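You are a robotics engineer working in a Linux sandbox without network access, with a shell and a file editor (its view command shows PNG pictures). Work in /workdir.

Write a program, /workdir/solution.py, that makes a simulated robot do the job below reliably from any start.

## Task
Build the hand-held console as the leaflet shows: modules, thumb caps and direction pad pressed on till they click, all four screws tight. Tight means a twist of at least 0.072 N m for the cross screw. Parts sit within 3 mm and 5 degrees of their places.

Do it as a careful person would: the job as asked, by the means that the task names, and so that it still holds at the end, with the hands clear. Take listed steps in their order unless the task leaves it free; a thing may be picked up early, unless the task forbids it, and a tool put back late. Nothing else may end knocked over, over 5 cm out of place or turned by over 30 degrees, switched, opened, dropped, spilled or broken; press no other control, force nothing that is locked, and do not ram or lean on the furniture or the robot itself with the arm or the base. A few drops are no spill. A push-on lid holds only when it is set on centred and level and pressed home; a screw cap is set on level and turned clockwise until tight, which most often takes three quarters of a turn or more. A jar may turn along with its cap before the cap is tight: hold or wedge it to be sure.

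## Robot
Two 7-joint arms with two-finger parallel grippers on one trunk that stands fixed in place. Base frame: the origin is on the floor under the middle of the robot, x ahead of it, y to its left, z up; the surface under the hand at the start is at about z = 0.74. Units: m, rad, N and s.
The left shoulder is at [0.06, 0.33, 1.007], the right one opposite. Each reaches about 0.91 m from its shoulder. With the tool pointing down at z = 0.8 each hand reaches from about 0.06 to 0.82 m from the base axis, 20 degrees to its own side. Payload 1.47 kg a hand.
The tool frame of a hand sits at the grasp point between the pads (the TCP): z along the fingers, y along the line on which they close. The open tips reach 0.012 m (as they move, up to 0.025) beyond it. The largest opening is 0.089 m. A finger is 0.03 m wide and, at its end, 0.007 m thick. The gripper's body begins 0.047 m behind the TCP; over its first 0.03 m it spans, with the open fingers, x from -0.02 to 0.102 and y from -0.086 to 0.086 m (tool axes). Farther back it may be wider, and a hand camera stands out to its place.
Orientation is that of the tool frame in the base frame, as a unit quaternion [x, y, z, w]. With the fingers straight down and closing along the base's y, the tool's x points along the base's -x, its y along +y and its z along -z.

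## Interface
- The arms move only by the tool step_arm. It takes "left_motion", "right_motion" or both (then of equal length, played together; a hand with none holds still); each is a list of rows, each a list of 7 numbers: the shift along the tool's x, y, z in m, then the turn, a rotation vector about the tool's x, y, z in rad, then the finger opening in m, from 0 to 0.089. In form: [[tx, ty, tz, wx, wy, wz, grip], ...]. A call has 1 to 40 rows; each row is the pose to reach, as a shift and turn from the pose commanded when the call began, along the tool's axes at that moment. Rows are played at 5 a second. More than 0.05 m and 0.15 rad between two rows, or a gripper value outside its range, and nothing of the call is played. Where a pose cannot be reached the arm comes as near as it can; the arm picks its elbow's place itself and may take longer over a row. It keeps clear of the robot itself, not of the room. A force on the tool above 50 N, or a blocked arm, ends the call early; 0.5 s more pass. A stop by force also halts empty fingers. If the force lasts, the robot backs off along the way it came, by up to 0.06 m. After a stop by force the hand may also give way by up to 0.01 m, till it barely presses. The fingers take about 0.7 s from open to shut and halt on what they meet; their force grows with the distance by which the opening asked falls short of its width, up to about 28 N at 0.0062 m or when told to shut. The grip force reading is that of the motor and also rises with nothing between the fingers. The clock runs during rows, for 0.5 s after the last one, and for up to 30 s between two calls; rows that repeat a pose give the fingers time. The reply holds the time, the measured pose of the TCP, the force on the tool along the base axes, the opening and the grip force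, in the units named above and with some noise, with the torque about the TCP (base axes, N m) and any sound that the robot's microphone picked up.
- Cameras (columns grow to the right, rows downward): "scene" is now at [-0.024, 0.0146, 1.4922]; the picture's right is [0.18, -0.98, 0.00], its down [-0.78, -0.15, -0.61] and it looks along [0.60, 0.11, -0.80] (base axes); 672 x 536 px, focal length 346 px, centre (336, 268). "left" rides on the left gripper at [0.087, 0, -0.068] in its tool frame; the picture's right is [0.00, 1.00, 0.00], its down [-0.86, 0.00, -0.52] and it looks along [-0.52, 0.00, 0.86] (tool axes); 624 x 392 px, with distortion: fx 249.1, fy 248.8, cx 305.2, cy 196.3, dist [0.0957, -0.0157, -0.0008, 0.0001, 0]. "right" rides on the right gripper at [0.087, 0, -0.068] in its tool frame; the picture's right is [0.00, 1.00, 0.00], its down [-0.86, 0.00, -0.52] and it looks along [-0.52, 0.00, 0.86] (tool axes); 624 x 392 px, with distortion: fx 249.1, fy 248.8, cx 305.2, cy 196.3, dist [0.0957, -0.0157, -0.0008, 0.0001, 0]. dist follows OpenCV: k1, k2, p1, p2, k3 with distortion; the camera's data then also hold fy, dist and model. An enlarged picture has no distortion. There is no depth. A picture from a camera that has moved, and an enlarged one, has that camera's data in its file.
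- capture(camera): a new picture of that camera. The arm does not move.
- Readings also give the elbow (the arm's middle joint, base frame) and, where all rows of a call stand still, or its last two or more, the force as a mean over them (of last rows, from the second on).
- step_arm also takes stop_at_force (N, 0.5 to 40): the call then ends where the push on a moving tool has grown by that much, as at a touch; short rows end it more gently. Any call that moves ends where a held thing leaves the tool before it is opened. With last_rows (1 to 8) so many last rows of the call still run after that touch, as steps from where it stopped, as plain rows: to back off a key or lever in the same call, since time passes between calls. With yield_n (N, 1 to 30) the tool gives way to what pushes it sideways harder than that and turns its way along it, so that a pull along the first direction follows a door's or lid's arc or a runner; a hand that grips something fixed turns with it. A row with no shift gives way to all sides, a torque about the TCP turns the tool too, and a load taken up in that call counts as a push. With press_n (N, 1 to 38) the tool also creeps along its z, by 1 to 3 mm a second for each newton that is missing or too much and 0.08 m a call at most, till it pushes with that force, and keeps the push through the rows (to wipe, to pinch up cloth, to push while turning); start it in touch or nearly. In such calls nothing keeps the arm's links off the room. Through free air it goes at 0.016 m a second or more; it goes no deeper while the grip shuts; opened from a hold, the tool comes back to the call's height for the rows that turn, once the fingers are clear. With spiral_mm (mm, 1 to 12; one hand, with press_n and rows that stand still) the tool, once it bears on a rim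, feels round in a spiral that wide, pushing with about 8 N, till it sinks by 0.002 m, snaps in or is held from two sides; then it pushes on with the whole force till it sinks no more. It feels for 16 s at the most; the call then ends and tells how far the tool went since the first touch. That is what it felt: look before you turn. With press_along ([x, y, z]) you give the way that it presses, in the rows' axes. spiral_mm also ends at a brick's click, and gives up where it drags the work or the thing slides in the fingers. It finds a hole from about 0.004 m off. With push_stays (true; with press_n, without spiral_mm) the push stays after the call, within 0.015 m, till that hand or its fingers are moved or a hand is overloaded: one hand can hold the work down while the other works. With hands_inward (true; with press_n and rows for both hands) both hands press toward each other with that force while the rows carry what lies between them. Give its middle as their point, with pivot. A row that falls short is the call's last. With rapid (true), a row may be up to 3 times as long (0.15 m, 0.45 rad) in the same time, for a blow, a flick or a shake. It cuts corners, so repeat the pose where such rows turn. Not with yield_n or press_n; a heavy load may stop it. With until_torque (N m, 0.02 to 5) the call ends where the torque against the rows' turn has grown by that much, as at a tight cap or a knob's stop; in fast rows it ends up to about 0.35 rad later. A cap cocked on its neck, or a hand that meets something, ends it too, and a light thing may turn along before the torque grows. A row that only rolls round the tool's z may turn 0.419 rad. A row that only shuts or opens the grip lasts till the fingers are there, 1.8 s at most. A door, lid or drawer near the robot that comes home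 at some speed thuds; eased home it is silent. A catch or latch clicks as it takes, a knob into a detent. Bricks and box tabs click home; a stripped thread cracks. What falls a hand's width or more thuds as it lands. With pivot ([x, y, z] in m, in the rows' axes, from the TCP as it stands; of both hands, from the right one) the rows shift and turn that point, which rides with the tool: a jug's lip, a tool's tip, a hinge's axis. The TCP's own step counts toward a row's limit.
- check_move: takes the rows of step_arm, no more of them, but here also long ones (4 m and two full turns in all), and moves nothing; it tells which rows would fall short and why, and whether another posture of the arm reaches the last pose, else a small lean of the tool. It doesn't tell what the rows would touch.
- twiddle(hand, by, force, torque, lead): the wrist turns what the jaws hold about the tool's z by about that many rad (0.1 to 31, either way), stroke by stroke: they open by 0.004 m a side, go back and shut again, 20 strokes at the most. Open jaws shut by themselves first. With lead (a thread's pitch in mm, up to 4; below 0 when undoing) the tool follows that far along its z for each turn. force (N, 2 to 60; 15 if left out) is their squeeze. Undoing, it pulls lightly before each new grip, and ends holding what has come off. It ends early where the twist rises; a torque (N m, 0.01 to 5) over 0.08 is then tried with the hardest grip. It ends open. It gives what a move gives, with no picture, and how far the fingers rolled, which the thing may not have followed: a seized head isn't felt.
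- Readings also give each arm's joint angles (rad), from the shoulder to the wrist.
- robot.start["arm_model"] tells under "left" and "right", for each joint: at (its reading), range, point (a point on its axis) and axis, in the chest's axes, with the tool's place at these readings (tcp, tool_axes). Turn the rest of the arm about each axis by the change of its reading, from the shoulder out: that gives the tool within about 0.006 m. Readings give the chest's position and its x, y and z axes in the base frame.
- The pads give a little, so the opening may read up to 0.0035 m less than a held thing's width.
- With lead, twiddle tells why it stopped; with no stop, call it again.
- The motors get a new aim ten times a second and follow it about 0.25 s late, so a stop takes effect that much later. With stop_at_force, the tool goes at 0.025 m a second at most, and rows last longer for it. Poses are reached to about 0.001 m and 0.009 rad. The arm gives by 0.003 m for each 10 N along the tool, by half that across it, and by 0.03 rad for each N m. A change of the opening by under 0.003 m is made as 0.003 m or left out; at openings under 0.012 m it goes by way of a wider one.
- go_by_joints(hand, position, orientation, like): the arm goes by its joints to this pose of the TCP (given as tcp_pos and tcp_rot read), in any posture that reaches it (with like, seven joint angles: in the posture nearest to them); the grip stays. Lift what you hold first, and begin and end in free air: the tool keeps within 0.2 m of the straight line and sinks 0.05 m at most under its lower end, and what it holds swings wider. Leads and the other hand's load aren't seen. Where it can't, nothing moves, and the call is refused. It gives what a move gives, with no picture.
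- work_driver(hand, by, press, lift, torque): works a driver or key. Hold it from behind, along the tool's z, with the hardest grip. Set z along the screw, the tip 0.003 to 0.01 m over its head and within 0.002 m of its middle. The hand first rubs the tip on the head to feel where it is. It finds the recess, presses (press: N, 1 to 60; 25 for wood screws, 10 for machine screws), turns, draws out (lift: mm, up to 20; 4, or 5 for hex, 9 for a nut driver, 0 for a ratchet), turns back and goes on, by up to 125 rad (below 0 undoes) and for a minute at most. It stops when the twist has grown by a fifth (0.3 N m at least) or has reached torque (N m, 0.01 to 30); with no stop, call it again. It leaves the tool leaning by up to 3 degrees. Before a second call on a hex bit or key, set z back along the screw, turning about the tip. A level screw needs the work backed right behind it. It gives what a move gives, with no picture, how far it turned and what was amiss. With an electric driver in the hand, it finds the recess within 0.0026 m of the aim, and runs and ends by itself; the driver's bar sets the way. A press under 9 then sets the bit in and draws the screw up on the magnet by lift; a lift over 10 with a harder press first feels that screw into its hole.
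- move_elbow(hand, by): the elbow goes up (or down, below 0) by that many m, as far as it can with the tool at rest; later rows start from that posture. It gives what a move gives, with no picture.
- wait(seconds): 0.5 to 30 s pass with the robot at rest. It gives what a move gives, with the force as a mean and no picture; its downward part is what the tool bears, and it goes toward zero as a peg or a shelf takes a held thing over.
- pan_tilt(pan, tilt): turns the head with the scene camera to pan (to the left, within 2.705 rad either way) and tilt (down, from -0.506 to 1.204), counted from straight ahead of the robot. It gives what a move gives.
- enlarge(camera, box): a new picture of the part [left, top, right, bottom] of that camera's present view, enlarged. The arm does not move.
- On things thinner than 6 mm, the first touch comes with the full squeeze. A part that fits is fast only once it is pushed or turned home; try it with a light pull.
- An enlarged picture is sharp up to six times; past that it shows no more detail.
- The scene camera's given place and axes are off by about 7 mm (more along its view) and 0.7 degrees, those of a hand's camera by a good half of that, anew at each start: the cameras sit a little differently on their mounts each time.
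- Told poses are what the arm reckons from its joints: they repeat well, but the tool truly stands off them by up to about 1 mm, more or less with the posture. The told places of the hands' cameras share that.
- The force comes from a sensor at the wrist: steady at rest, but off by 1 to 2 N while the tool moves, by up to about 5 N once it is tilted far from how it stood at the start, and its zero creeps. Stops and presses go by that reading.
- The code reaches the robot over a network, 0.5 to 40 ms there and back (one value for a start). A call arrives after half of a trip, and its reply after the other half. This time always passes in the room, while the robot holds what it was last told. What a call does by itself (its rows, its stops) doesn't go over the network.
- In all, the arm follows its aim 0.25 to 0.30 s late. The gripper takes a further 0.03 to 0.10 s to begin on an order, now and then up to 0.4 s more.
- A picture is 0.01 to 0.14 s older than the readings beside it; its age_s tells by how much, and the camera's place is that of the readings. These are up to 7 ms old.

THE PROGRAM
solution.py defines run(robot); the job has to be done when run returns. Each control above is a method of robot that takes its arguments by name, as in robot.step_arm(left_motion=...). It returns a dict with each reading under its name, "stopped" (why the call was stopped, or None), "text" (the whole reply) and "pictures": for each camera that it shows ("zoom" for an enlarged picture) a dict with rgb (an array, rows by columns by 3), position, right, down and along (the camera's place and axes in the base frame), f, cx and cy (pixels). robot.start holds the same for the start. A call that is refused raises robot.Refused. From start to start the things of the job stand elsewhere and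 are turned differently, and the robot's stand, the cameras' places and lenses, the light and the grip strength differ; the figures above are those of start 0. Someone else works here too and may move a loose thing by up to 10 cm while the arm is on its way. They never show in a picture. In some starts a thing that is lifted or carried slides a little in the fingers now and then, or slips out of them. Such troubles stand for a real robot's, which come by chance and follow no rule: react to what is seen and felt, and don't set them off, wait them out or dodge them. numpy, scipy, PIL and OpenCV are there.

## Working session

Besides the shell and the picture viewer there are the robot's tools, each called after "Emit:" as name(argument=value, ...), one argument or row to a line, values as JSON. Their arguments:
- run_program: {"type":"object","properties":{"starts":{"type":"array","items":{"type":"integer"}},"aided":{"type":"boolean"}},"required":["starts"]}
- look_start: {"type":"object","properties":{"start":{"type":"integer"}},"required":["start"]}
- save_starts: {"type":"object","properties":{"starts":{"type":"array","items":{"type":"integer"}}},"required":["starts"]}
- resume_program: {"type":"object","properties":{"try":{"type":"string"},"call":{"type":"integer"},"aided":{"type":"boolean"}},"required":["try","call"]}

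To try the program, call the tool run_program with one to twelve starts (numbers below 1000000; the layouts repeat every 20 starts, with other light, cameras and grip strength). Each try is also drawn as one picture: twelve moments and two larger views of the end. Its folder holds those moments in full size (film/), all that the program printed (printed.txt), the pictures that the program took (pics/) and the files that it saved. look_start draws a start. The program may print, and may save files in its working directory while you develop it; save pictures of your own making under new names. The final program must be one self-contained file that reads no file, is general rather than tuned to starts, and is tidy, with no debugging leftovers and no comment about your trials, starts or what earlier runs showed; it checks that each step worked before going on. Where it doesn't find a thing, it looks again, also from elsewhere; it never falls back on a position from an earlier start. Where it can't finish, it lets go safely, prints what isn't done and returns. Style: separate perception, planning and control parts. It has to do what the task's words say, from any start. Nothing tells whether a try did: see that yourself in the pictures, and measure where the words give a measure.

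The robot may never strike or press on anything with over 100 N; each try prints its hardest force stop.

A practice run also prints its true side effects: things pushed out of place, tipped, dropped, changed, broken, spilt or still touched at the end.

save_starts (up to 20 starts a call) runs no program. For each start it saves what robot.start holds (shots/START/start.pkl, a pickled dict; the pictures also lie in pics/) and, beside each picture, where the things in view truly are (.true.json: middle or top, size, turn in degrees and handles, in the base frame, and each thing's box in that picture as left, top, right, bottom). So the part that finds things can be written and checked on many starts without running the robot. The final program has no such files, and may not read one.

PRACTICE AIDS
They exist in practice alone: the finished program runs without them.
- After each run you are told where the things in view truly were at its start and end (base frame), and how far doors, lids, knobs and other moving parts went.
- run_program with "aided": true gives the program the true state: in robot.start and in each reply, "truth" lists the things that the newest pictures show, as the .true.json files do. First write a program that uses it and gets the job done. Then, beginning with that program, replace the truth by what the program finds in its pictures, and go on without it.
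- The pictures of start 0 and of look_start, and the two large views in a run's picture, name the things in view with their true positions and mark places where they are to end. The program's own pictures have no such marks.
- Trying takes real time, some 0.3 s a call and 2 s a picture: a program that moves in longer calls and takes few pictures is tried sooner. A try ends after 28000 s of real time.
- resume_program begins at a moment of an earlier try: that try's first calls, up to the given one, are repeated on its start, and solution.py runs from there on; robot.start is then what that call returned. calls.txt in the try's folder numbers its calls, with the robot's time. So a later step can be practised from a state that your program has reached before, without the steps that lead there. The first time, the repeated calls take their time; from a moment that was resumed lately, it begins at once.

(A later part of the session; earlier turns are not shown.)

```bash
cd /workdir; ls; wc -l src/*.py dev/*.py; cat src/a_geometry.py src/b_models.py
```

```text
dev
pics
runs
shots
solution.py
src
start0
   92 src/a_geometry.py
  246 src/b_models.py
  200 src/c_vision.py
  187 src/d_survey.py
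   15 dev/e1.py
    8 dev/g1.py
   15 dev/g2.py
   22 dev/g3.py
   10 dev/g4.py
   23 dev/g5.py
   23 dev/g6.py
   84 dev/geo.py
   19 dev/kin0.py
   59 dev/lib0.py
   17 dev/load.py
   13 dev/mont.py
    6 dev/t1.py
   14 dev/t2.py
   17 dev/t3.py
 1070 total
"""Builds the hand-held console of the leaflet with a two-armed robot.

Parts of this file: geometry, part models, perception, planning, control and the job itself.
Lengths are in metres, except in the part models, which are written in millimetres.
"""
import itertools

import cv2
import numpy as np
from scipy.spatial.transform import Rotation

# ======================================================================== geometry

MM = 0.001
UP = np.array([0.0, 0.0, 1.0])


def unit(v):
    v = np.asarray(v, float)
    return v / np.maximum(np.linalg.norm(v, axis=-1, keepdims=True), 1e-12)


def wrap(angle, period=2 * np.pi):
    return (angle + period / 2) % period - period / 2


def rotation(axis, angle):
    x, y, z = axis
    k = np.array([[0, -z, y], [z, 0, -x], [-y, x, 0]])
    return np.eye(3) + np.sin(angle) * k + (1 - np.cos(angle)) * (k @ k)


def frame(rot=None, pos=(0, 0, 0)):
    t = np.eye(4)
    t[:3, :3] = np.eye(3) if rot is None else rot
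    t[:3, 3] = pos
    return t


def shift(x=0.0, y=0.0, z=0.0):
    return frame(None, (x, y, z))


def turn_x(angle):
    return frame(rotation((1, 0, 0), angle))


def turn_y(angle):
    return frame(rotation((0, 1, 0), angle))


def turn_z(angle):
    return frame(rotation((0, 0, 1), angle))


def flat(x, y, z, yaw):
    return shift(x, y, z) @ turn_z(yaw)


def twist(six):
    """The frame given by a shift and a rotation vector."""
    return frame(Rotation.from_rotvec(six[3:]).as_matrix(), six[:3])


def untwist(t):
    return np.r_[t[:3, 3], Rotation.from_matrix(t[:3, :3]).as_rotvec()]


def inverse(t):
    return frame(t[:3, :3].T, -t[:3, :3].T @ t[:3, 3])


def apply(t, points):
    return np.asarray(points, float) @ t[:3, :3].T + t[:3, 3]


def yaw_of(t):
    return float(np.arctan2(t[1, 0], t[0, 0]))


def tilt_of(t):
    return float(np.arccos(np.clip(t[2, 2], -1, 1)))


def levelled(t):
    return flat(*t[:3, 3], yaw_of(t))


def apart(a, b):
    """Distance between two frames in the plane of the bench."""
    return float(np.linalg.norm(a[:2, 3] - b[:2, 3]))


# ======================================================================== part models
# A part's frame has its origin in the middle of its underside. In the finished console x points to
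# the player's right and y away from the player.

ALWAYS, OUTWARD, INWARD = 0, 1, -1


def outline_line(a, b, z, seen=ALWAYS, weight=1.0):
    """Points on a level edge from a to b, whose outside lies to the right."""
    a, b = np.array(a, float), np.array(b, float)
    length = np.linalg.norm(b - a)
    count = int(np.clip(length / 2.0, 2, 26))
    margin = min(0.25, 1.5 / length)
    along = unit(b - a)
    return [(*(a + s * (b - a)), z, along[1], -along[0], seen, weight)
            for s in np.linspace(margin, 1 - margin, count)]


def outline_polygon(corners, z, seen=ALWAYS, weight=1.0):
    return [point for a, b in zip(corners, corners[1:] + corners[:1])
            for point in outline_line(a, b, z, seen, weight)]


def outline_rect(x, y, length, width, z, seen=ALWAYS, weight=1.0):
    corners = [(x + sx * length / 2, y + sy * width / 2) for sx, sy in ((-1, -1), (1, -1), (1, 1), (-1, 1))]
    return outline_polygon(corners, z, seen, weight)


def outline_circle(x, y, diameter, z, seen=ALWAYS, weight=1.0):
    angles = np.linspace(0, 2 * np.pi, int(np.clip(diameter * 1.6, 10, 40)), endpoint=False)
    return [(x + diameter / 2 * np.cos(a), y + diameter / 2 * np.sin(a), z, np.cos(a), np.sin(a), seen, weight)
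            for a in angles]


def box(x, y, length, width, bottom, top):
    return x, y, length / 2, width / 2, bottom, top, 0


def cylinder(x, y, diameter, bottom, top):
    return x, y, diameter / 2, diameter / 2, bottom, top, 1


def both_sides(make, places):
    return [item for x, y in places for side in (-1, 1) for item in make(side * x, y)]


class Shape:
    """The visible edges and the solid blocks of a part, with what helps to recognise it."""

    def __init__(self, name, size, edges, solids, period=2 * np.pi, tint=None, rests=(0,)):
        edges = np.array(edges, float)
        self.name = name
        self.size = np.array(size) * MM
        self.radius = float(np.hypot(*self.size[:2]) / 2)
        self.points = edges[:, :3] * MM
        self.normals = np.c_[edges[:, 3:5], np.zeros(len(edges))]
        self.tangents = np.cross(UP, self.normals)
        self.seen = edges[:, 5]
        self.weights = edges[:, 6]
        self.solids = np.array(solids, float) * ([MM] * 6 + [1])
        self.period = period
        self.tint = tint
        self.rests = np.array(rests) * MM

    def edges(self, pose, eye):
        """Edge points and their directions in the base frame, and which of them face the eye."""
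        points = apply(pose, self.points)
        facing = np.sum(unit(eye - points) * (self.normals @ pose[:3, :3].T), axis=1)
        return points, self.tangents @ pose[:3, :3].T, (self.seen == ALWAYS) | (facing * self.seen > 0.2)


SCREW_HOLES = [(sx * 110.65, sy * 45.65) for sx, sy in ((-1, -1), (1, 1), (1, -1), (-1, 1))]
CORNERS = [(110.65, -45.65), (110.65, 45.65)]
STUDS = [(94, -22), (94, 30), (20, -22), (20, 33)]

BACK = Shape(
    "back shell", (240, 110, 40),
    outline_rect(0, 0, 240, 110, 15) + outline_rect(0, 0, 234, 104, 15)
    + both_sides(lambda x, y: outline_rect(x, y, 5, 5, 40, weight=2), CORNERS)
    + both_sides(lambda x, y: outline_circle(x, y, 6.9, 14), STUDS)
    + both_sides(lambda x, y: outline_circle(x, y, 32.6, 7, weight=0.5), [(57.5, -31)])
    + outline_rect(0, 7, 64.6, 40.6, 7, weight=0.5),
    [box(0, 0, 240, 110, 0, 3), box(0, -53.5, 240, 3, 0, 15), box(0, 53.5, 240, 3, 0, 15),
     box(-118.5, 0, 3, 110, 0, 15), box(118.5, 0, 3, 110, 0, 15)]
    + both_sides(lambda x, y: [box(x, y, 12, 12, 0, 40)], CORNERS)
    + both_sides(lambda x, y: [cylinder(x, y, 7, 0, 14)], STUDS + [(64, 4)]),
    tint="pale")

BOARD = Shape(
    "main board", (204, 64, 33),
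    outline_rect(0, 0, 204, 64, 2)
    + both_sides(lambda x, y: outline_circle(x, y, 4.7, 2, weight=2), [(64, 0)])
    + outline_rect(-23.75, 17, 37.1, 4.6, 9) + outline_rect(-23.75, -17, 37.1, 4.6, 9)
    + outline_rect(33.25, 14, 21.9, 4.6, 9) + outline_rect(33.25, -14, 21.9, 4.6, 9)
    + outline_rect(7.9, 0, 13.8, 25.9, 11.2)
    + both_sides(lambda x, y: outline_rect(x, y, 16, 15.8, 13.5), [(86, 19)])
    + outline_circle(-86, -16, 18, 10.4) + outline_circle(-86, -16, 10, 22.4)
    + outline_circle(86, -16, 28.7, 26.4)
    + [point for x, y in ((86, -8.4), (86, -23.6), (78.4, -16), (93.6, -16))
       for point in outline_circle(x, y, 8.5, 32.3)],
    [box(0, 0, 204, 64, 0, 2), box(7.9, 0, 14, 26, 2, 11.2), cylinder(86, -16, 28.7, 2, 26.4),
     cylinder(-86, -16, 18, 2, 10.4), cylinder(-86, -16, 10, 2, 22.4)]
    + [box(x, side * y, length, 4.6, 2, 9) for x, y, length in ((-23.75, 17, 37.1), (33.25, 14, 21.9))
       for side in (-1, 1)]
    + [cylinder(x, y, 8.5, 26, 32.3) for x, y in ((86, -8.4), (86, -23.6), (78.4, -16), (93.6, -16))]
    + both_sides(lambda x, y: [box(x, y, 16, 16, 2, 13.5), cylinder(x, y, 4, 13, 31.5)], [(86, 19)])
    + both_sides(lambda x, y: [box(x, y, 9, 9, 2, 25)], [(47.5, 26.5), (47.5, -26.5)]),
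    tint="green", rests=(14, 0))

FRONT = Shape(
    "front shell", (240, 110, 29),
    outline_rect(0, 0, 240, 110, 29) + outline_rect(0, 4, 94.2, 54.2, 29)
    + both_sides(lambda x, y: outline_circle(x, y, 31, 29), [(86, -12)])
    + both_sides(lambda x, y: outline_circle(x, y, 21.6, 29), [(86, 23)])
    + both_sides(lambda x, y: outline_circle(x, y, 5.5, 29, weight=2), CORNERS),
    [box(0, -39, 240, 32, 0, 29), box(0, 43, 240, 24, 0, 29), box(-83.5, 0, 73, 110, 0, 29),
     box(83.5, 0, 73, 110, 0, 29)],
    tint="teal")

SCREEN = Shape(
    "screen", (100, 58, 6),
    outline_rect(0, 0, 99.3, 57.5, 6) + outline_rect(0, 0, 100, 58, 0.2, OUTWARD, 0.5),
    [box(0, 0, 100, 58, 0, 6)], period=np.pi, tint="dark", rests=(14, 0))

BATTERY = Shape(
    "battery", (60, 36, 9),
    outline_rect(0, 0, 59.4, 35.6, 9) + outline_rect(0, 0, 60, 36, 0.5, OUTWARD, 0.5)
    + outline_line((-22, -17), (-22, 17), 9),
    [box(0, 0, 60, 36, 0, 9)], tint="taped")

SPEAKER = Shape(
    "speaker", (28, 28, 9),
    outline_circle(0, 0, 28, 9) + outline_circle(0, 0, 25, 9, weight=0.5),
    [cylinder(0, 0, 28, 0, 9)], period=0, tint="dark")

PROCESSOR = Shape(
    "processor module", (40, 40, 15),
    outline_rect(0, 0, 40, 40, 7.6) + outline_rect(0, -17.65, 10.1, 3.15, 7.6, weight=2)
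    + [point for x in (-10, 10) for point in outline_line((x, -10), (x, 10), 14.6)],
    [box(0, 0, 40, 40, 6, 7.6), box(0, 0, 20, 20, 7.6, 14.6)], tint="blue")

AMPLIFIER = Shape(
    "amplifier module", (24, 34, 15),
    outline_rect(0, 0, 24, 34, 7.6) + outline_rect(0, -14.65, 10.1, 3.15, 7.6, weight=2)
    + both_sides(lambda x, y: outline_circle(x, y, 6.5, 14.7), [(4.4, 3)]),
    [box(0, 0, 24, 34, 6, 7.6)] + both_sides(lambda x, y: [cylinder(x, y, 6.8, 7.6, 14.7)], [(4.4, 3)]),
    tint="red")

CAP = Shape(
    "thumb cap", (19, 19, 16),
    outline_circle(0, 0, 19, 15) + outline_circle(0, 0, 14.8, 0, OUTWARD, 0.5),
    [cylinder(0, 0, 19, 12.5, 15), cylinder(0, 0, 14.8, 0, 13)], period=0, tint="dark")

PAD = Shape(
    "direction pad", (27, 27, 14),
    outline_polygon([(13.5, -4.4), (13.5, 4.4), (4.4, 4.4), (4.4, 13.5), (-4.4, 13.5), (-4.4, 4.4), (-13.5, 4.4),
                     (-13.5, -4.4), (-4.4, -4.4), (-4.4, -13.5), (4.4, -13.5), (4.4, -4.4)], 13.6),
    [box(0, 0, 27, 8.8, 6, 13.6), box(0, 0, 8.8, 27, 6, 13.6), cylinder(0, 0, 16.5, 0, 6)],
    period=np.pi / 2, tint="orange")

LEAFLET_LEAN = np.radians(28)
LEAFLET = Shape(
    "leaflet", (60, 420, 260),
    [point for y in (-210, -105, 0, 105) for point in outline_line((0, y), (0, y + 105), 0)]
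    + [(z * np.tan(LEAFLET_LEAN), side * 210, z, 0, side, ALWAYS, 4) for z in (6, 12, 18, 24) for side in (-1, 1)],
    [box(75, 0, 150, 430, 0, 300)])


class Screw(Shape):
    """The screw about its own axis: the origin is in the middle of the head's side, z points to its top."""

    TIP, UNDERSIDE, TOP = -9.5 * MM, -1.5 * MM, 2.5 * MM
    LYING = shift(z=4.74 * MM) @ turn_y(np.radians(71.3))
    SIDES = [(4.45, z) for z in (-1, -0.3, 0.3, 1)] + [(2.3, z) for z in np.arange(-8, -2.5, 0.8)]

    def __init__(self):
        rims = (outline_circle(0, 0, 8.9, -1.5, OUTWARD) + outline_circle(0, 0, 8.9, 1.5, OUTWARD)
                + outline_circle(0, 0, 6.6, 2.5, weight=0.5) + outline_circle(0, 0, 3.2, -9.5, OUTWARD, 0.7))
        super().__init__("screw", (9, 9, 12), rims, [cylinder(0, 0, 8.6, -1.5, 2.2)], period=0)
        self.weights = np.r_[self.weights, np.ones(2 * len(self.SIDES))]

    def edges(self, pose, eye):
        points, tangents, visible = super().edges(pose, eye)
        sideways = unit(np.cross(pose[:3, 2], eye - pose[:3, 3]))
        sides = [pose[:3, 3] + (z * pose[:3, 2] + side * radius * sideways) * MM
                 for radius, z in self.SIDES for side in (-1, 1)]
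        return (np.r_[points, sides], np.r_[tangents, np.tile(pose[:3, 2], (len(sides), 1))],
                np.r_[visible, np.ones(len(sides), bool)])

    def from_above(self):
        """The lying screw's outline and thread as a level shape whose x runs from the tip to the head."""
        points, tangents, visible = self.edges(self.LYING, UP)
        visible &= ~hidden(points, UP, self.solids, self.LYING)
        thread = apply(self.LYING, [(-1.9 * MM, y * MM, z * MM) for y in (-1, 1) for z in np.arange(-8, -3, 0.7)])
        points = np.r_[points[visible], thread]
        normals = np.r_[unit(np.cross(tangents[visible], UP)), np.tile((1, 0, 0), (len(thread), 1))]
        rows = np.c_[points / MM, normals[:, :2], np.zeros(len(points)), np.ones(len(points))]
        return Shape("screw", (20, 9, 9), rows, [box(-3.5, 0, 13, 9, 0, 9)], tint="metal")


def finger_reach(width):
    """How far the finger tips stand beyond the TCP at this opening."""
    return float(np.sqrt(0.055 ** 2 - (width / 2 - 0.009) ** 2) - 0.030)


def gripper_solids(width):
    """The fingers and their links in the tool frame."""
    half, tip = width / 2 / MM, finger_reach(width) / MM
    solids = [solid for side in (-1, 1) for solid in (
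        box(0, side * (half + 3.5), 31, 8, tip - 38, tip + 0.5),
        box(0, side * (half + 10.5), 19, 8, tip - 48, tip - 8.5),
        box(0, side * (half / 2 + 28), 30, half + 50, -50, tip - 42))]
    return np.array(solids, float) * ([MM] * 6 + [1])


def hidden(points, eye, solids, pose, inset=0.4 * MM):
    """Which points lie behind one of the solids, seen from the eye."""
    local = inverse(pose)
    start = apply(local, points)[:, None]
    ray = apply(local, eye) - start
    ray = np.where(np.abs(ray) < 1e-9, 1e-9, ray)
    centre = np.c_[solids[:, :2], solids[:, 4:6].mean(axis=1)]
    half = np.c_[solids[:, 2:4], (solids[:, 5] - solids[:, 4]) / 2] - inset
    ends = np.sort([(centre - half - start) / ray, (centre + half - start) / ray], axis=0)
    enter, leave = np.maximum(ends[0].max(axis=2), 0), np.minimum(ends[1].min(axis=2), 1)
    offset, level = (start - centre)[..., :2], ray[..., :2]
    nearest = np.clip(-(offset * level).sum(axis=2) / (level ** 2).sum(axis=2), enter, leave)
    through_round = np.linalg.norm(offset + nearest[..., None] * level, axis=2) < half[:, 0]
    return ((enter < leave) & ((solids[:, 6] == 0) | through_round)).any(axis=1)


def clearance(points, solids, pose):
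    """The least distance from the points to the solids; below zero inside."""
    local = apply(inverse(pose), points)[:, None]
    side = np.abs(local[..., :2] - solids[:, :2])
    gap_box = side - solids[:, 2:4]
    gap_box = np.linalg.norm(np.maximum(gap_box, 0), axis=2) + np.minimum(gap_box.max(axis=2), 0)
    gap = np.where(solids[:, 6] > 0, np.linalg.norm(side, axis=2) - solids[:, 2], gap_box)
    rise = np.maximum(local[..., 2] - solids[:, 5], solids[:, 4] - local[..., 2])
    return float((np.hypot(np.maximum(gap, 0), np.maximum(rise, 0)) + np.minimum(np.maximum(gap, rise), 0)).min())


SCREW = Screw()
LYING_SCREW = SCREW.from_above()
```

```bash
cd /workdir; cat src/c_vision.py src/d_survey.py
```

```text
# ======================================================================== perception: pictures and edges

class View:
    """One picture without distortion, with the place of its camera."""

    def __init__(self, picture, mount=None, covers=()):
        axes = Rotation.from_matrix(np.c_[picture["right"], picture["down"], picture["along"]]).as_matrix()
        self.told = frame(axes, picture["position"])
        self.mount = np.eye(4) if mount is None else mount
        self.focal = float(picture["f"])
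        self.centre = np.array([picture["cx"], picture["cy"]]) - 0.5
        self.rgb = np.asarray(picture["rgb"])
        gain = 120.0 / np.clip(np.percentile(self.rgb, 70), 60, 200)
        self.image = cv2.GaussianBlur(np.sqrt(self.rgb.astype(np.float32) * np.float32(255 * gain)), (0, 0), 0.9)
        self.covers = list(covers)
        change = np.linalg.norm(self.image[:, 2:] - self.image[:, :-2], axis=2) / 2
        self.grain = float(np.percentile(change, 30))

    @property
    def camera(self):
        return self.told @ self.mount

    @property
    def eye(self):
        return self.camera[:3, 3]

    def project(self, points):
        local = apply(inverse(self.camera), points)
        depth = np.maximum(local[..., 2], 1e-3)
        return local[..., :2] / depth[..., None] * self.focal + self.centre, depth

    def on_plane(self, pixels, height):
        pixels = np.asarray(pixels, float)
        rays = np.concatenate([(pixels - self.centre) / self.focal, np.ones_like(pixels[..., :1])], axis=-1)
        rays = rays @ self.camera[:3, :3].T
        return self.eye + rays * ((height - self.eye[2]) / rays[..., 2:])

    def inside(self, pixels, margin=4):
        rows, columns = self.image.shape[:2]
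        return np.all((pixels >= margin) & (pixels <= [columns - 1 - margin, rows - 1 - margin]), axis=-1)

    def sample(self, pixels, image=None):
        pixels = np.asarray(pixels, np.float32)
        grid = pixels.reshape(pixels.shape[0], -1, 2)
        values = cv2.remap(self.image if image is None else image, grid, None, cv2.INTER_LINEAR,
                           borderMode=cv2.BORDER_REPLICATE)
        return values.reshape(pixels.shape[:-1] + (-1,))

    def masked(self, pixels):
        """Which pixels show the robot's own fingers."""
        if not self.covers:
            return np.zeros(pixels.shape[:-1], bool)
        mask = np.zeros(self.image.shape[:2], np.uint8)
        signs = np.array(list(itertools.product((-1, 1), (-1, 1), (0, 1))))
        for solids, pose in self.covers:
            for x, y, hx, hy, bottom, top, _ in solids:
                corners = [x, y, bottom] + signs * [hx, hy, top - bottom]
                outline = np.clip(self.project(apply(pose, corners))[0], -2e4, 2e4).astype(np.int32)
                cv2.fillConvexPoly(mask, cv2.convexHull(outline), 255)
        return self.sample(pixels, cv2.dilate(mask, np.ones((9, 9), np.uint8)))[..., 0] > 0


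class Plan:
    """The pictures redrawn from above on a level plane: rows run along y, columns along x."""

    def __init__(self, views, low, high, height, step):
        self.low, self.step, self.height = np.array(low, float), step, height
        xs, ys = (np.arange(a, b + step / 2, step) for a, b in zip(low, high))
        self.points = np.stack([*np.meshgrid(xs, ys), np.full((len(ys), len(xs)), height)], axis=-1)
        total = np.zeros(self.points.shape, np.float32)
        weight = np.zeros(self.points.shape[:2], np.float32)
        for view in views:
            pixels, depth = view.project(self.points)
            rows, columns = view.image.shape[:2]
            inward = np.minimum(pixels, [columns - 1, rows - 1] - pixels).min(axis=-1)
            share = np.clip(inward, 0, 40).astype(np.float32)
            if not share.any():
                continue
            spread = 0.45 * step * view.focal / np.median(depth)
            image = cv2.GaussianBlur(view.image, (0, 0), spread) if spread > 0.8 else view.image
            share *= ~view.masked(pixels)
            total += view.sample(pixels, image) * share[..., None]
            weight += share
        self.valid = cv2.erode((weight > 0).astype(np.uint8), np.ones((3, 3), np.uint8)) > 0
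        self.image = total / np.maximum(weight, 1e-6)[..., None]

    def cells(self, points):
        cells = np.round((np.asarray(points)[..., :2] - self.low) / self.step).astype(int)
        return np.clip(cells[..., 1], 0, self.valid.shape[0] - 1), np.clip(cells[..., 0], 0, self.valid.shape[1] - 1)

    def tensor(self):
        gx, gy = (cv2.Sobel(self.image, cv2.CV_32F, *order, scale=0.125) * self.valid[..., None]
                  for order in ((1, 0), (0, 1)))
        return (gx * gx).sum(axis=2), (gy * gy).sum(axis=2), (gx * gy).sum(axis=2)

    def directions(self):
        """Edge directions as doubled angles, of length 1 at a clear edge and 0 on a plain surface."""
        xx, yy, xy = self.tensor()
        floor = max(2.5, 4 * np.sqrt(np.percentile((xx + yy)[self.valid], 30))) if self.valid.any() else 1.0
        thin = cv2.GaussianBlur(xx + yy, (0, 0), 1.0) * 0.5
        field = np.dstack([xx - yy, 2 * xy]) / (0.5 * (xx + yy) + thin + floor ** 2)[..., None]
        return field[..., 0] + 1j * field[..., 1]


def search(shape, views, low, high, base, step, yaws, count=3):
    """The level poses between two corners at which the shape's edges agree best with the pictures."""
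    top = shape.seen == ALWAYS
    levels = np.round(shape.points[:, 2] / (1.5 * step)).astype(int)
    margin = int(shape.radius / step) + 3
    low, high = np.array(low, float), np.array(high, float)
    fields = {level: Plan(views, low - margin * step, high + margin * step,
                          base + shape.points[top & (levels == level), 2].mean(), step).directions()
              for level in set(levels[top])}
    rows, columns = np.array(next(iter(fields.values())).shape) - 2 * margin
    fields = {level: np.ascontiguousarray(field.astype(np.complex64)) for level, field in fields.items()}
    weights = shape.weights[top] / shape.weights[top].sum()
    angles = np.arctan2(shape.normals[top, 1], shape.normals[top, 0])
    scores = np.empty((len(yaws), rows, columns), np.float32)
    for score, yaw in zip(scores, yaws):
        cells = np.round(apply(turn_z(yaw), shape.points[top])[:, :2] / step).astype(int) + margin
        total = np.zeros((rows, columns), np.complex64)
        for (i, j), level, factor in zip(cells, levels[top], weights * np.exp(-2j * (angles + yaw))):
            total += np.complex64(factor) * fields[level][j:j + rows, i:i + columns]
        score[:] = total.real
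    found = []
    near = max(2, int(0.25 * shape.size[:2].min() / step))
    for _ in range(count):
        k, j, i = np.unravel_index(np.argmax(scores), scores.shape)
        if scores[k, j, i] <= 0:
            break
        found.append((float(scores[k, j, i]), flat(*(low + step * np.array([i, j])), base, yaws[k])))
        alike = np.abs(wrap(np.array(yaws) - yaws[k], shape.period or 1e-6)) < 0.6
        scores[alike, max(0, j - near):j + near + 1, max(0, i - near):i + near + 1] = -1
    return found


def edge_matches(shape, pose, view, reach, blockers=()):
    """Looks across each visible edge point for the edge in the picture.

    Returns the points, the direction in which a point's shift changes its miss, the misses, the weights
    (zero where no edge shows) and the weight of all points that ought to show.
    """
    points, tangents, visible = shape.edges(pose, view.eye)
    pixels, depth = view.project(points)
    visible = visible & view.inside(pixels)
    for solids, place in [(shape.solids, pose), *view.covers, *blockers]:
        if visible.any() and len(solids):
            visible[visible] = ~hidden(points[visible], view.eye, solids, place)
    if not visible.any():
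        return np.zeros((0, 3)), np.zeros((0, 3)), np.zeros(0), np.zeros(0), 0.0
    points, pixels, depth = points[visible], pixels[visible], depth[visible]
    along = unit(view.project(points + 1e-4 * tangents[visible])[0] - pixels)
    across = np.c_[-along[:, 1], along[:, 0]]
    span = max(2, int(np.ceil(reach * view.focal / np.median(depth))))
    steps = np.arange(-span - 1, span + 2)
    grid = (pixels[:, None, None] + steps[:, None, None] * across[:, None, None]
            + np.array([-2.0, 0.0, 2.0])[:, None] * along[:, None, None])
    profile = view.sample(grid).mean(axis=2)
    change = np.linalg.norm(profile[:, 2:] - profile[:, :-2], axis=2) / 2
    before, peak, after = change[:, :-2], change[:, 1:-1], change[:, 2:]
    floor = max(1.2, 1.8 * view.grain)
    merit = np.sqrt(peak) * np.exp(-0.8 * (steps[2:-2] / span) ** 2) * ((peak >= before) & (peak >= after))
    best = np.arange(len(points)), np.argmax(merit, axis=1)
    bend = np.minimum(before[best] - 2 * peak[best] + after[best], -1e-6)
    offset = steps[2:-2][best[1]] + np.clip(0.5 * (before[best] - after[best]) / bend, -0.5, 0.5)
    clear = (merit[best] > 0) * np.clip(peak[best] / floor - 1, 0, 1)
    slope = np.c_[across, -np.sum(across * (pixels - view.centre), axis=1) / view.focal]
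    weights = shape.weights[visible]
    return points, slope @ view.camera[:3, :3].T, offset * depth / view.focal, weights * clear, float(weights.sum())


class Fit:
    """A fitted pose, the share of the expected edges that agree with it, and their amount."""

    def __init__(self, pose, quality, support):
        self.pose, self.quality, self.support = pose, quality, support


def fit(shape, pose, views, spread, reaches, blockers=()):
    """Moves the shape onto its edges. `spread` is the doubt about the pose, along and about its own axes."""
    start, stiffness = pose, 1 / np.array(spread, float) ** 2
    pixel = min(np.linalg.norm(view.eye - pose[:3, 3]) / view.focal for view in views)
    for reach in reaches:
        found = [edge_matches(shape, pose, view, reach, blockers) for view in views]
        points, slopes, misses, weights = (np.concatenate([f[k] for f in found]) for k in range(4))
        slopes, arms = slopes @ pose[:3, :3], apply(inverse(pose), points)
        jacobian = np.c_[slopes, np.cross(arms, slopes)]
        scale = max(reach / 3, 0.6 * pixel)
        gone, change = untwist(inverse(start) @ pose), np.zeros(6)
        for _ in range(6):
            robust = weights / (1 + ((misses - jacobian @ change) / scale) ** 2) / (2 * scale) ** 2
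            change = np.linalg.solve((jacobian.T * robust) @ jacobian + np.diag(stiffness),
                                     (jacobian.T * robust) @ misses - stiffness * gone)
        pose = pose @ twist(change)
    tolerance = max(0.3 * MM, 1.0 * pixel)
    found = [edge_matches(shape, pose, view, 1.5 * tolerance, blockers) for view in views]
    agree = sum(float(np.sum(f[3] * (np.abs(f[2]) < tolerance))) for f in found)
    return Fit(pose, agree / max(sum(f[4] for f in found), 1e-6), agree)


# ======================================================================== perception: finding things

BENCH_LOW, BENCH_HIGH = (0.18, -0.56), (0.98, 0.74)


def disc(diameter):
    size = max(1, int(diameter)) | 1
    return cv2.getStructuringElement(cv2.MORPH_ELLIPSE, (size, size))


def tinted(colours, tint):
    """Which colours, given as shares of the bench's colour, go with a part's tint."""
    red, green, blue = np.moveaxis(colours, -1, 0)
    brightest, dimmest = colours.max(axis=-1), colours.min(axis=-1)
    grey = brightest < 1.22 * dimmest
    return {
        "pale": grey & (blue < 0.985 * green) & (green > 0.8),
        "green": (green > 1.18 * red) & (green > 1.08 * blue),
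        "teal": (green > 1.18 * red) & (blue > 1.18 * red) & (green > 0.9 * blue),
        "blue": (blue > 1.2 * red) & (blue > 1.12 * green),
        "red": (red > 1.3 * green) & (green < 1.16 * blue),
        "orange": (red > 1.2 * green) & (green > 1.08 * blue),
        "taped": (red > 1.25 * blue) & (green > 1.2 * blue) & (red < 1.25 * green),
        "dark": (brightest < 1.3 * dimmest) & (green < 0.86),
        "metal": grey,
    }[tint]


def tint_share(shape, pose, views, bench_colours):
    """The share of the part's top, or of the battery's tape, that shows the colour expected of it."""
    steps = np.linspace(-0.42, 0.42, 9)
    spots = np.array([(x, y, 0) for x in steps for y in steps]) * shape.size
    if shape.tint == "taped":
        spots[:, 0] = -0.026 + spots[:, 0] / 12
    x, y, hx, hy, _, top, is_round = shape.solids.T
    away = np.abs(spots[:, None, :2] - np.c_[x, y])
    over = np.where(is_round > 0, np.linalg.norm(away, axis=2) < 0.9 * hx, (away < np.c_[hx, hy]).all(axis=2))
    spots[:, 2] = (over * top).max(axis=1)
    shares = []
    for view, bench in zip(views, bench_colours):
        pixels = view.project(apply(pose, spots[over.any(axis=1)]))[0]
        pixels = pixels[view.inside(pixels) & ~view.masked(pixels)]
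        if len(pixels):
            shares.append(tinted(view.sample(pixels[:, None])[:, 0] / bench, shape.tint))
    return float(np.concatenate(shares).mean()) if shares else 0.0


def bench_colour(view):
    """The commonest colour among the plain, nearly grey parts of a picture."""
    pixels = view.image[::6, ::6].reshape(-1, 3)
    grey = pixels[(pixels.max(axis=1) < 1.25 * pixels.min(axis=1)) & (pixels[:, 1] > 0.75 * np.median(pixels[:, 1]))]
    return np.median(grey if len(grey) else pixels, axis=0)


def rate(shape, result, views):
    """How much a fit looks like the part, from 0 to 1."""
    colour = tint_share(shape, result.pose, views, [bench_colour(view) for view in views])
    return result.quality * float(np.clip(0.3 + colour / 0.5, 0, 1))


def yaws_for(shape, step):
    if shape.period == 0:
        return np.zeros(1)
    return np.linspace(0, shape.period, int(np.ceil(shape.period * shape.radius / (1.5 * step))), endpoint=False)


def recognise(shape, views, low, high, bases, step, blockers=(), count=3):
    """Fits of the part with its middle between two corners, each with its rating, the best first."""
    rated = []
    leaning = 0.25 if shape is BOARD else 0.01
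    for base in bases:
        for _, pose in search(shape, views, low, high, base, step, yaws_for(shape, step), count):
            starts = [pose]
            if shape is BOARD:
                starts += [pose @ shift(z=-0.004) @ turn_x(side * 0.28) for side in (-1, 1)]
            for start in starts:
                result = settle_fit(shape, start, views, 2 * step, leaning, blockers)
                rated.append((rate(shape, result, views), result))
    return sorted(rated, key=lambda entry: -entry[0])


def settle_fit(shape, pose, views, doubt, leaning=0.01, blockers=(), rise=None):
    """Fits a part that lies about `doubt` from the given pose."""
    rise = rise or (0.006 if leaning > 0.05 else 0.0012)
    swing = 1e-4 if shape.period == 0 else 2 * doubt / shape.radius
    spread = [2 * doubt, 2 * doubt, rise, leaning, leaning, swing]
    pixel = min(np.linalg.norm(view.eye - pose[:3, 3]) / view.focal for view in views)
    last = max(0.4 * MM, 1.5 * pixel)
    reaches = np.geomspace(max(doubt, last) * (2 if leaning > 0.05 else 1), last, 6 if leaning > 0.05 else 4)
    if shape is not LYING_SCREW:
        return fit(shape, pose, views, spread, reaches, blockers)
    result = fit(SCREW, pose @ Screw.LYING, views, [rise, 2 * doubt, 2 * doubt, 0.2, 0.01, 1e-4], reaches, blockers)
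    head, axis = result.pose[:3, 3], result.pose[:3, 2]
    result.pose = flat(head[0], head[1], head[2] - Screw.LYING[2, 3], np.arctan2(axis[1], axis[0]))
    return result


class Survey:
    """The bench from above: where it is bare, where the leaflet stands and where parts may lie."""

    def __init__(self, views, height, low=BENCH_LOW, high=BENCH_HIGH, step=1.2 * MM):
        self.views, self.height = views, height
        self.plan = plan = Plan(views, low, high, height + 0.004, step)
        xx, yy, _ = plan.tensor()
        self.edge = np.sqrt(xx + yy)
        self.colour = np.median(plan.image[plan.valid], axis=0)
        colours = plan.image / self.colour
        odd = (colours.max(axis=2) > 1.2 * colours.min(axis=2)) | (colours[..., 1] < 0.66)
        busy = (self.edge > max(3.2, 5 * np.median(self.edge[plan.valid]))) | odd | ~plan.valid
        busy = cv2.morphologyEx(busy.astype(np.uint8), cv2.MORPH_CLOSE, disc(0.009 / step))
        _, labels, stats, _ = cv2.connectedComponentsWithStats(1 - busy, connectivity=4)
        self.bare = labels == 1 + np.argmax(stats[1:, cv2.CC_STAT_AREA]) if len(stats) > 1 else labels < 0
        self.colours = colours

    def leaflet(self):
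        found = search(LEAFLET, self.views, (0.68, -0.25), (0.96, 0.4), self.height, 2 * MM,
                       np.radians(np.arange(-4, 4.1, 0.5)), 1)
        return found[0][1] if found and found[0][0] > 0.25 else None

    def covered_by(self, shape, pose, margin):
        """The cells that a part hides from the camera."""
        mask = np.zeros(self.bare.shape, np.uint8)
        eye = self.views[0].eye
        signs = np.array(list(itertools.product((-1, 1), (-1, 1), (0, 1))))
        for x, y, hx, hy, _, top, _ in shape.solids:
            corners = apply(pose, [x, y, 0] + signs * [hx, hy, top])
            corners = eye + (corners - eye) * ((self.plan.height - eye[2]) / (corners[:, 2:] - eye[2]))
            cells = np.round((corners[:, :2] - self.plan.low) / self.plan.step).astype(np.int32)
            cv2.fillConvexPoly(mask, cv2.convexHull(cells), 1)
        return cv2.dilate(mask, disc(2 * margin / self.plan.step)) > 0

    def room(self, without=(), with_parts=(), margin=6 * MM):
        """For each cell the distance to the nearest thing, leaving some parts out and adding others."""
        bare = self.bare.copy()
        for shape, pose in without:
            bare |= self.covered_by(shape, pose, margin)
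        for shape, pose in with_parts:
            bare &= ~self.covered_by(shape, pose, 0)
        return cv2.distanceTransform(bare.astype(np.uint8), cv2.DIST_L2, 5) * self.plan.step

    def windows(self, shape, allowed):
        """Boxes in which the part's middle may lie."""
        step = self.plan.step
        narrow = shape.size[:2].min()
        filled = cv2.erode((~self.bare & self.plan.valid).astype(np.uint8), disc(0.55 * narrow / step)) > 0
        tint = (tinted(self.colours, shape.tint) & ~self.bare).astype(np.float32)
        around = int(2 * shape.radius * (1 if shape.tint == "taped" else 0.5) / step) | 1
        share = cv2.blur(tint, (around, around))
        likely = filled & allowed & (share > (0.02 if shape.tint == "taped" else 0.12))
        _, _, stats, _ = cv2.connectedComponentsWithStats(likely.astype(np.uint8))
        boxes = [(self.plan.low + step * (s[:2] - 5), self.plan.low + step * (s[:2] + s[2:4] + 5)) for s in stats[1:]]
        return [b for b in boxes if np.prod(b[1] - b[0]) < max(0.012, 12 * shape.size[0] * shape.size[1])]

    def specks(self, allowed):
        """Small grey spots full of edges, as a screw is, the likeliest first."""
        step = self.plan.step
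        edge = np.minimum(self.edge, 12)
        mark = cv2.GaussianBlur(edge, (0, 0), 0.003 / step) - 1.5 * cv2.GaussianBlur(edge, (0, 0), 0.008 / step)
        coloured = (self.colours.max(axis=2) > 1.25 * self.colours.min(axis=2)) & self.plan.valid
        dark = cv2.blur(self.colours[..., 1], (7, 7)) < 0.74
        mark[cv2.dilate((coloured | dark).astype(np.uint8), disc(0.009 / step)) > 0] = 0
        near_bare = cv2.blur(self.bare.astype(np.float32), (int(0.034 / step),) * 2)
        mark *= np.clip(near_bare / 0.7, 0, 1) * allowed
        peaks = (mark == cv2.dilate(mark, disc(0.016 / step))) & (mark > 0.6)
        order = np.argsort(-mark[peaks])[:12]
        return [(min(1.0, float(m) / 4), flat(*p[:2], self.height, 0))
                for m, p in zip(mark[peaks][order], self.plan.points[peaks][order])]

    def candidates(self, shape, allowed):
        """Poses at which the part seems to lie, each with its rating, the best first."""
        if shape is LYING_SCREW:
            return self.specks(allowed)
        step = float(np.clip(shape.radius / 45, 0.8 * MM, 2.5 * MM))
        rated = []
        for low, high in self.windows(shape, allowed):
            views = [view for view in self.views if view.inside(view.project(
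                np.array([(x, y, self.height) for x in np.linspace(low[0], high[0], 3) + [-shape.radius, 0, shape.radius]
                          for y in np.linspace(low[1], high[1], 3) + [-shape.radius, 0, shape.radius]]))[0]).any()]
            if views:
                rated += recognise(shape, views, low, high, self.height + shape.rests, step)
        kept = []
        for rating, result in sorted(rated, key=lambda entry: -entry[0]):
            if rating > 0.25 and all(apart(result.pose, pose) > 0.4 * shape.size[:2].min() for _, pose in kept):
                kept.append((rating, result.pose))
        return kept
```

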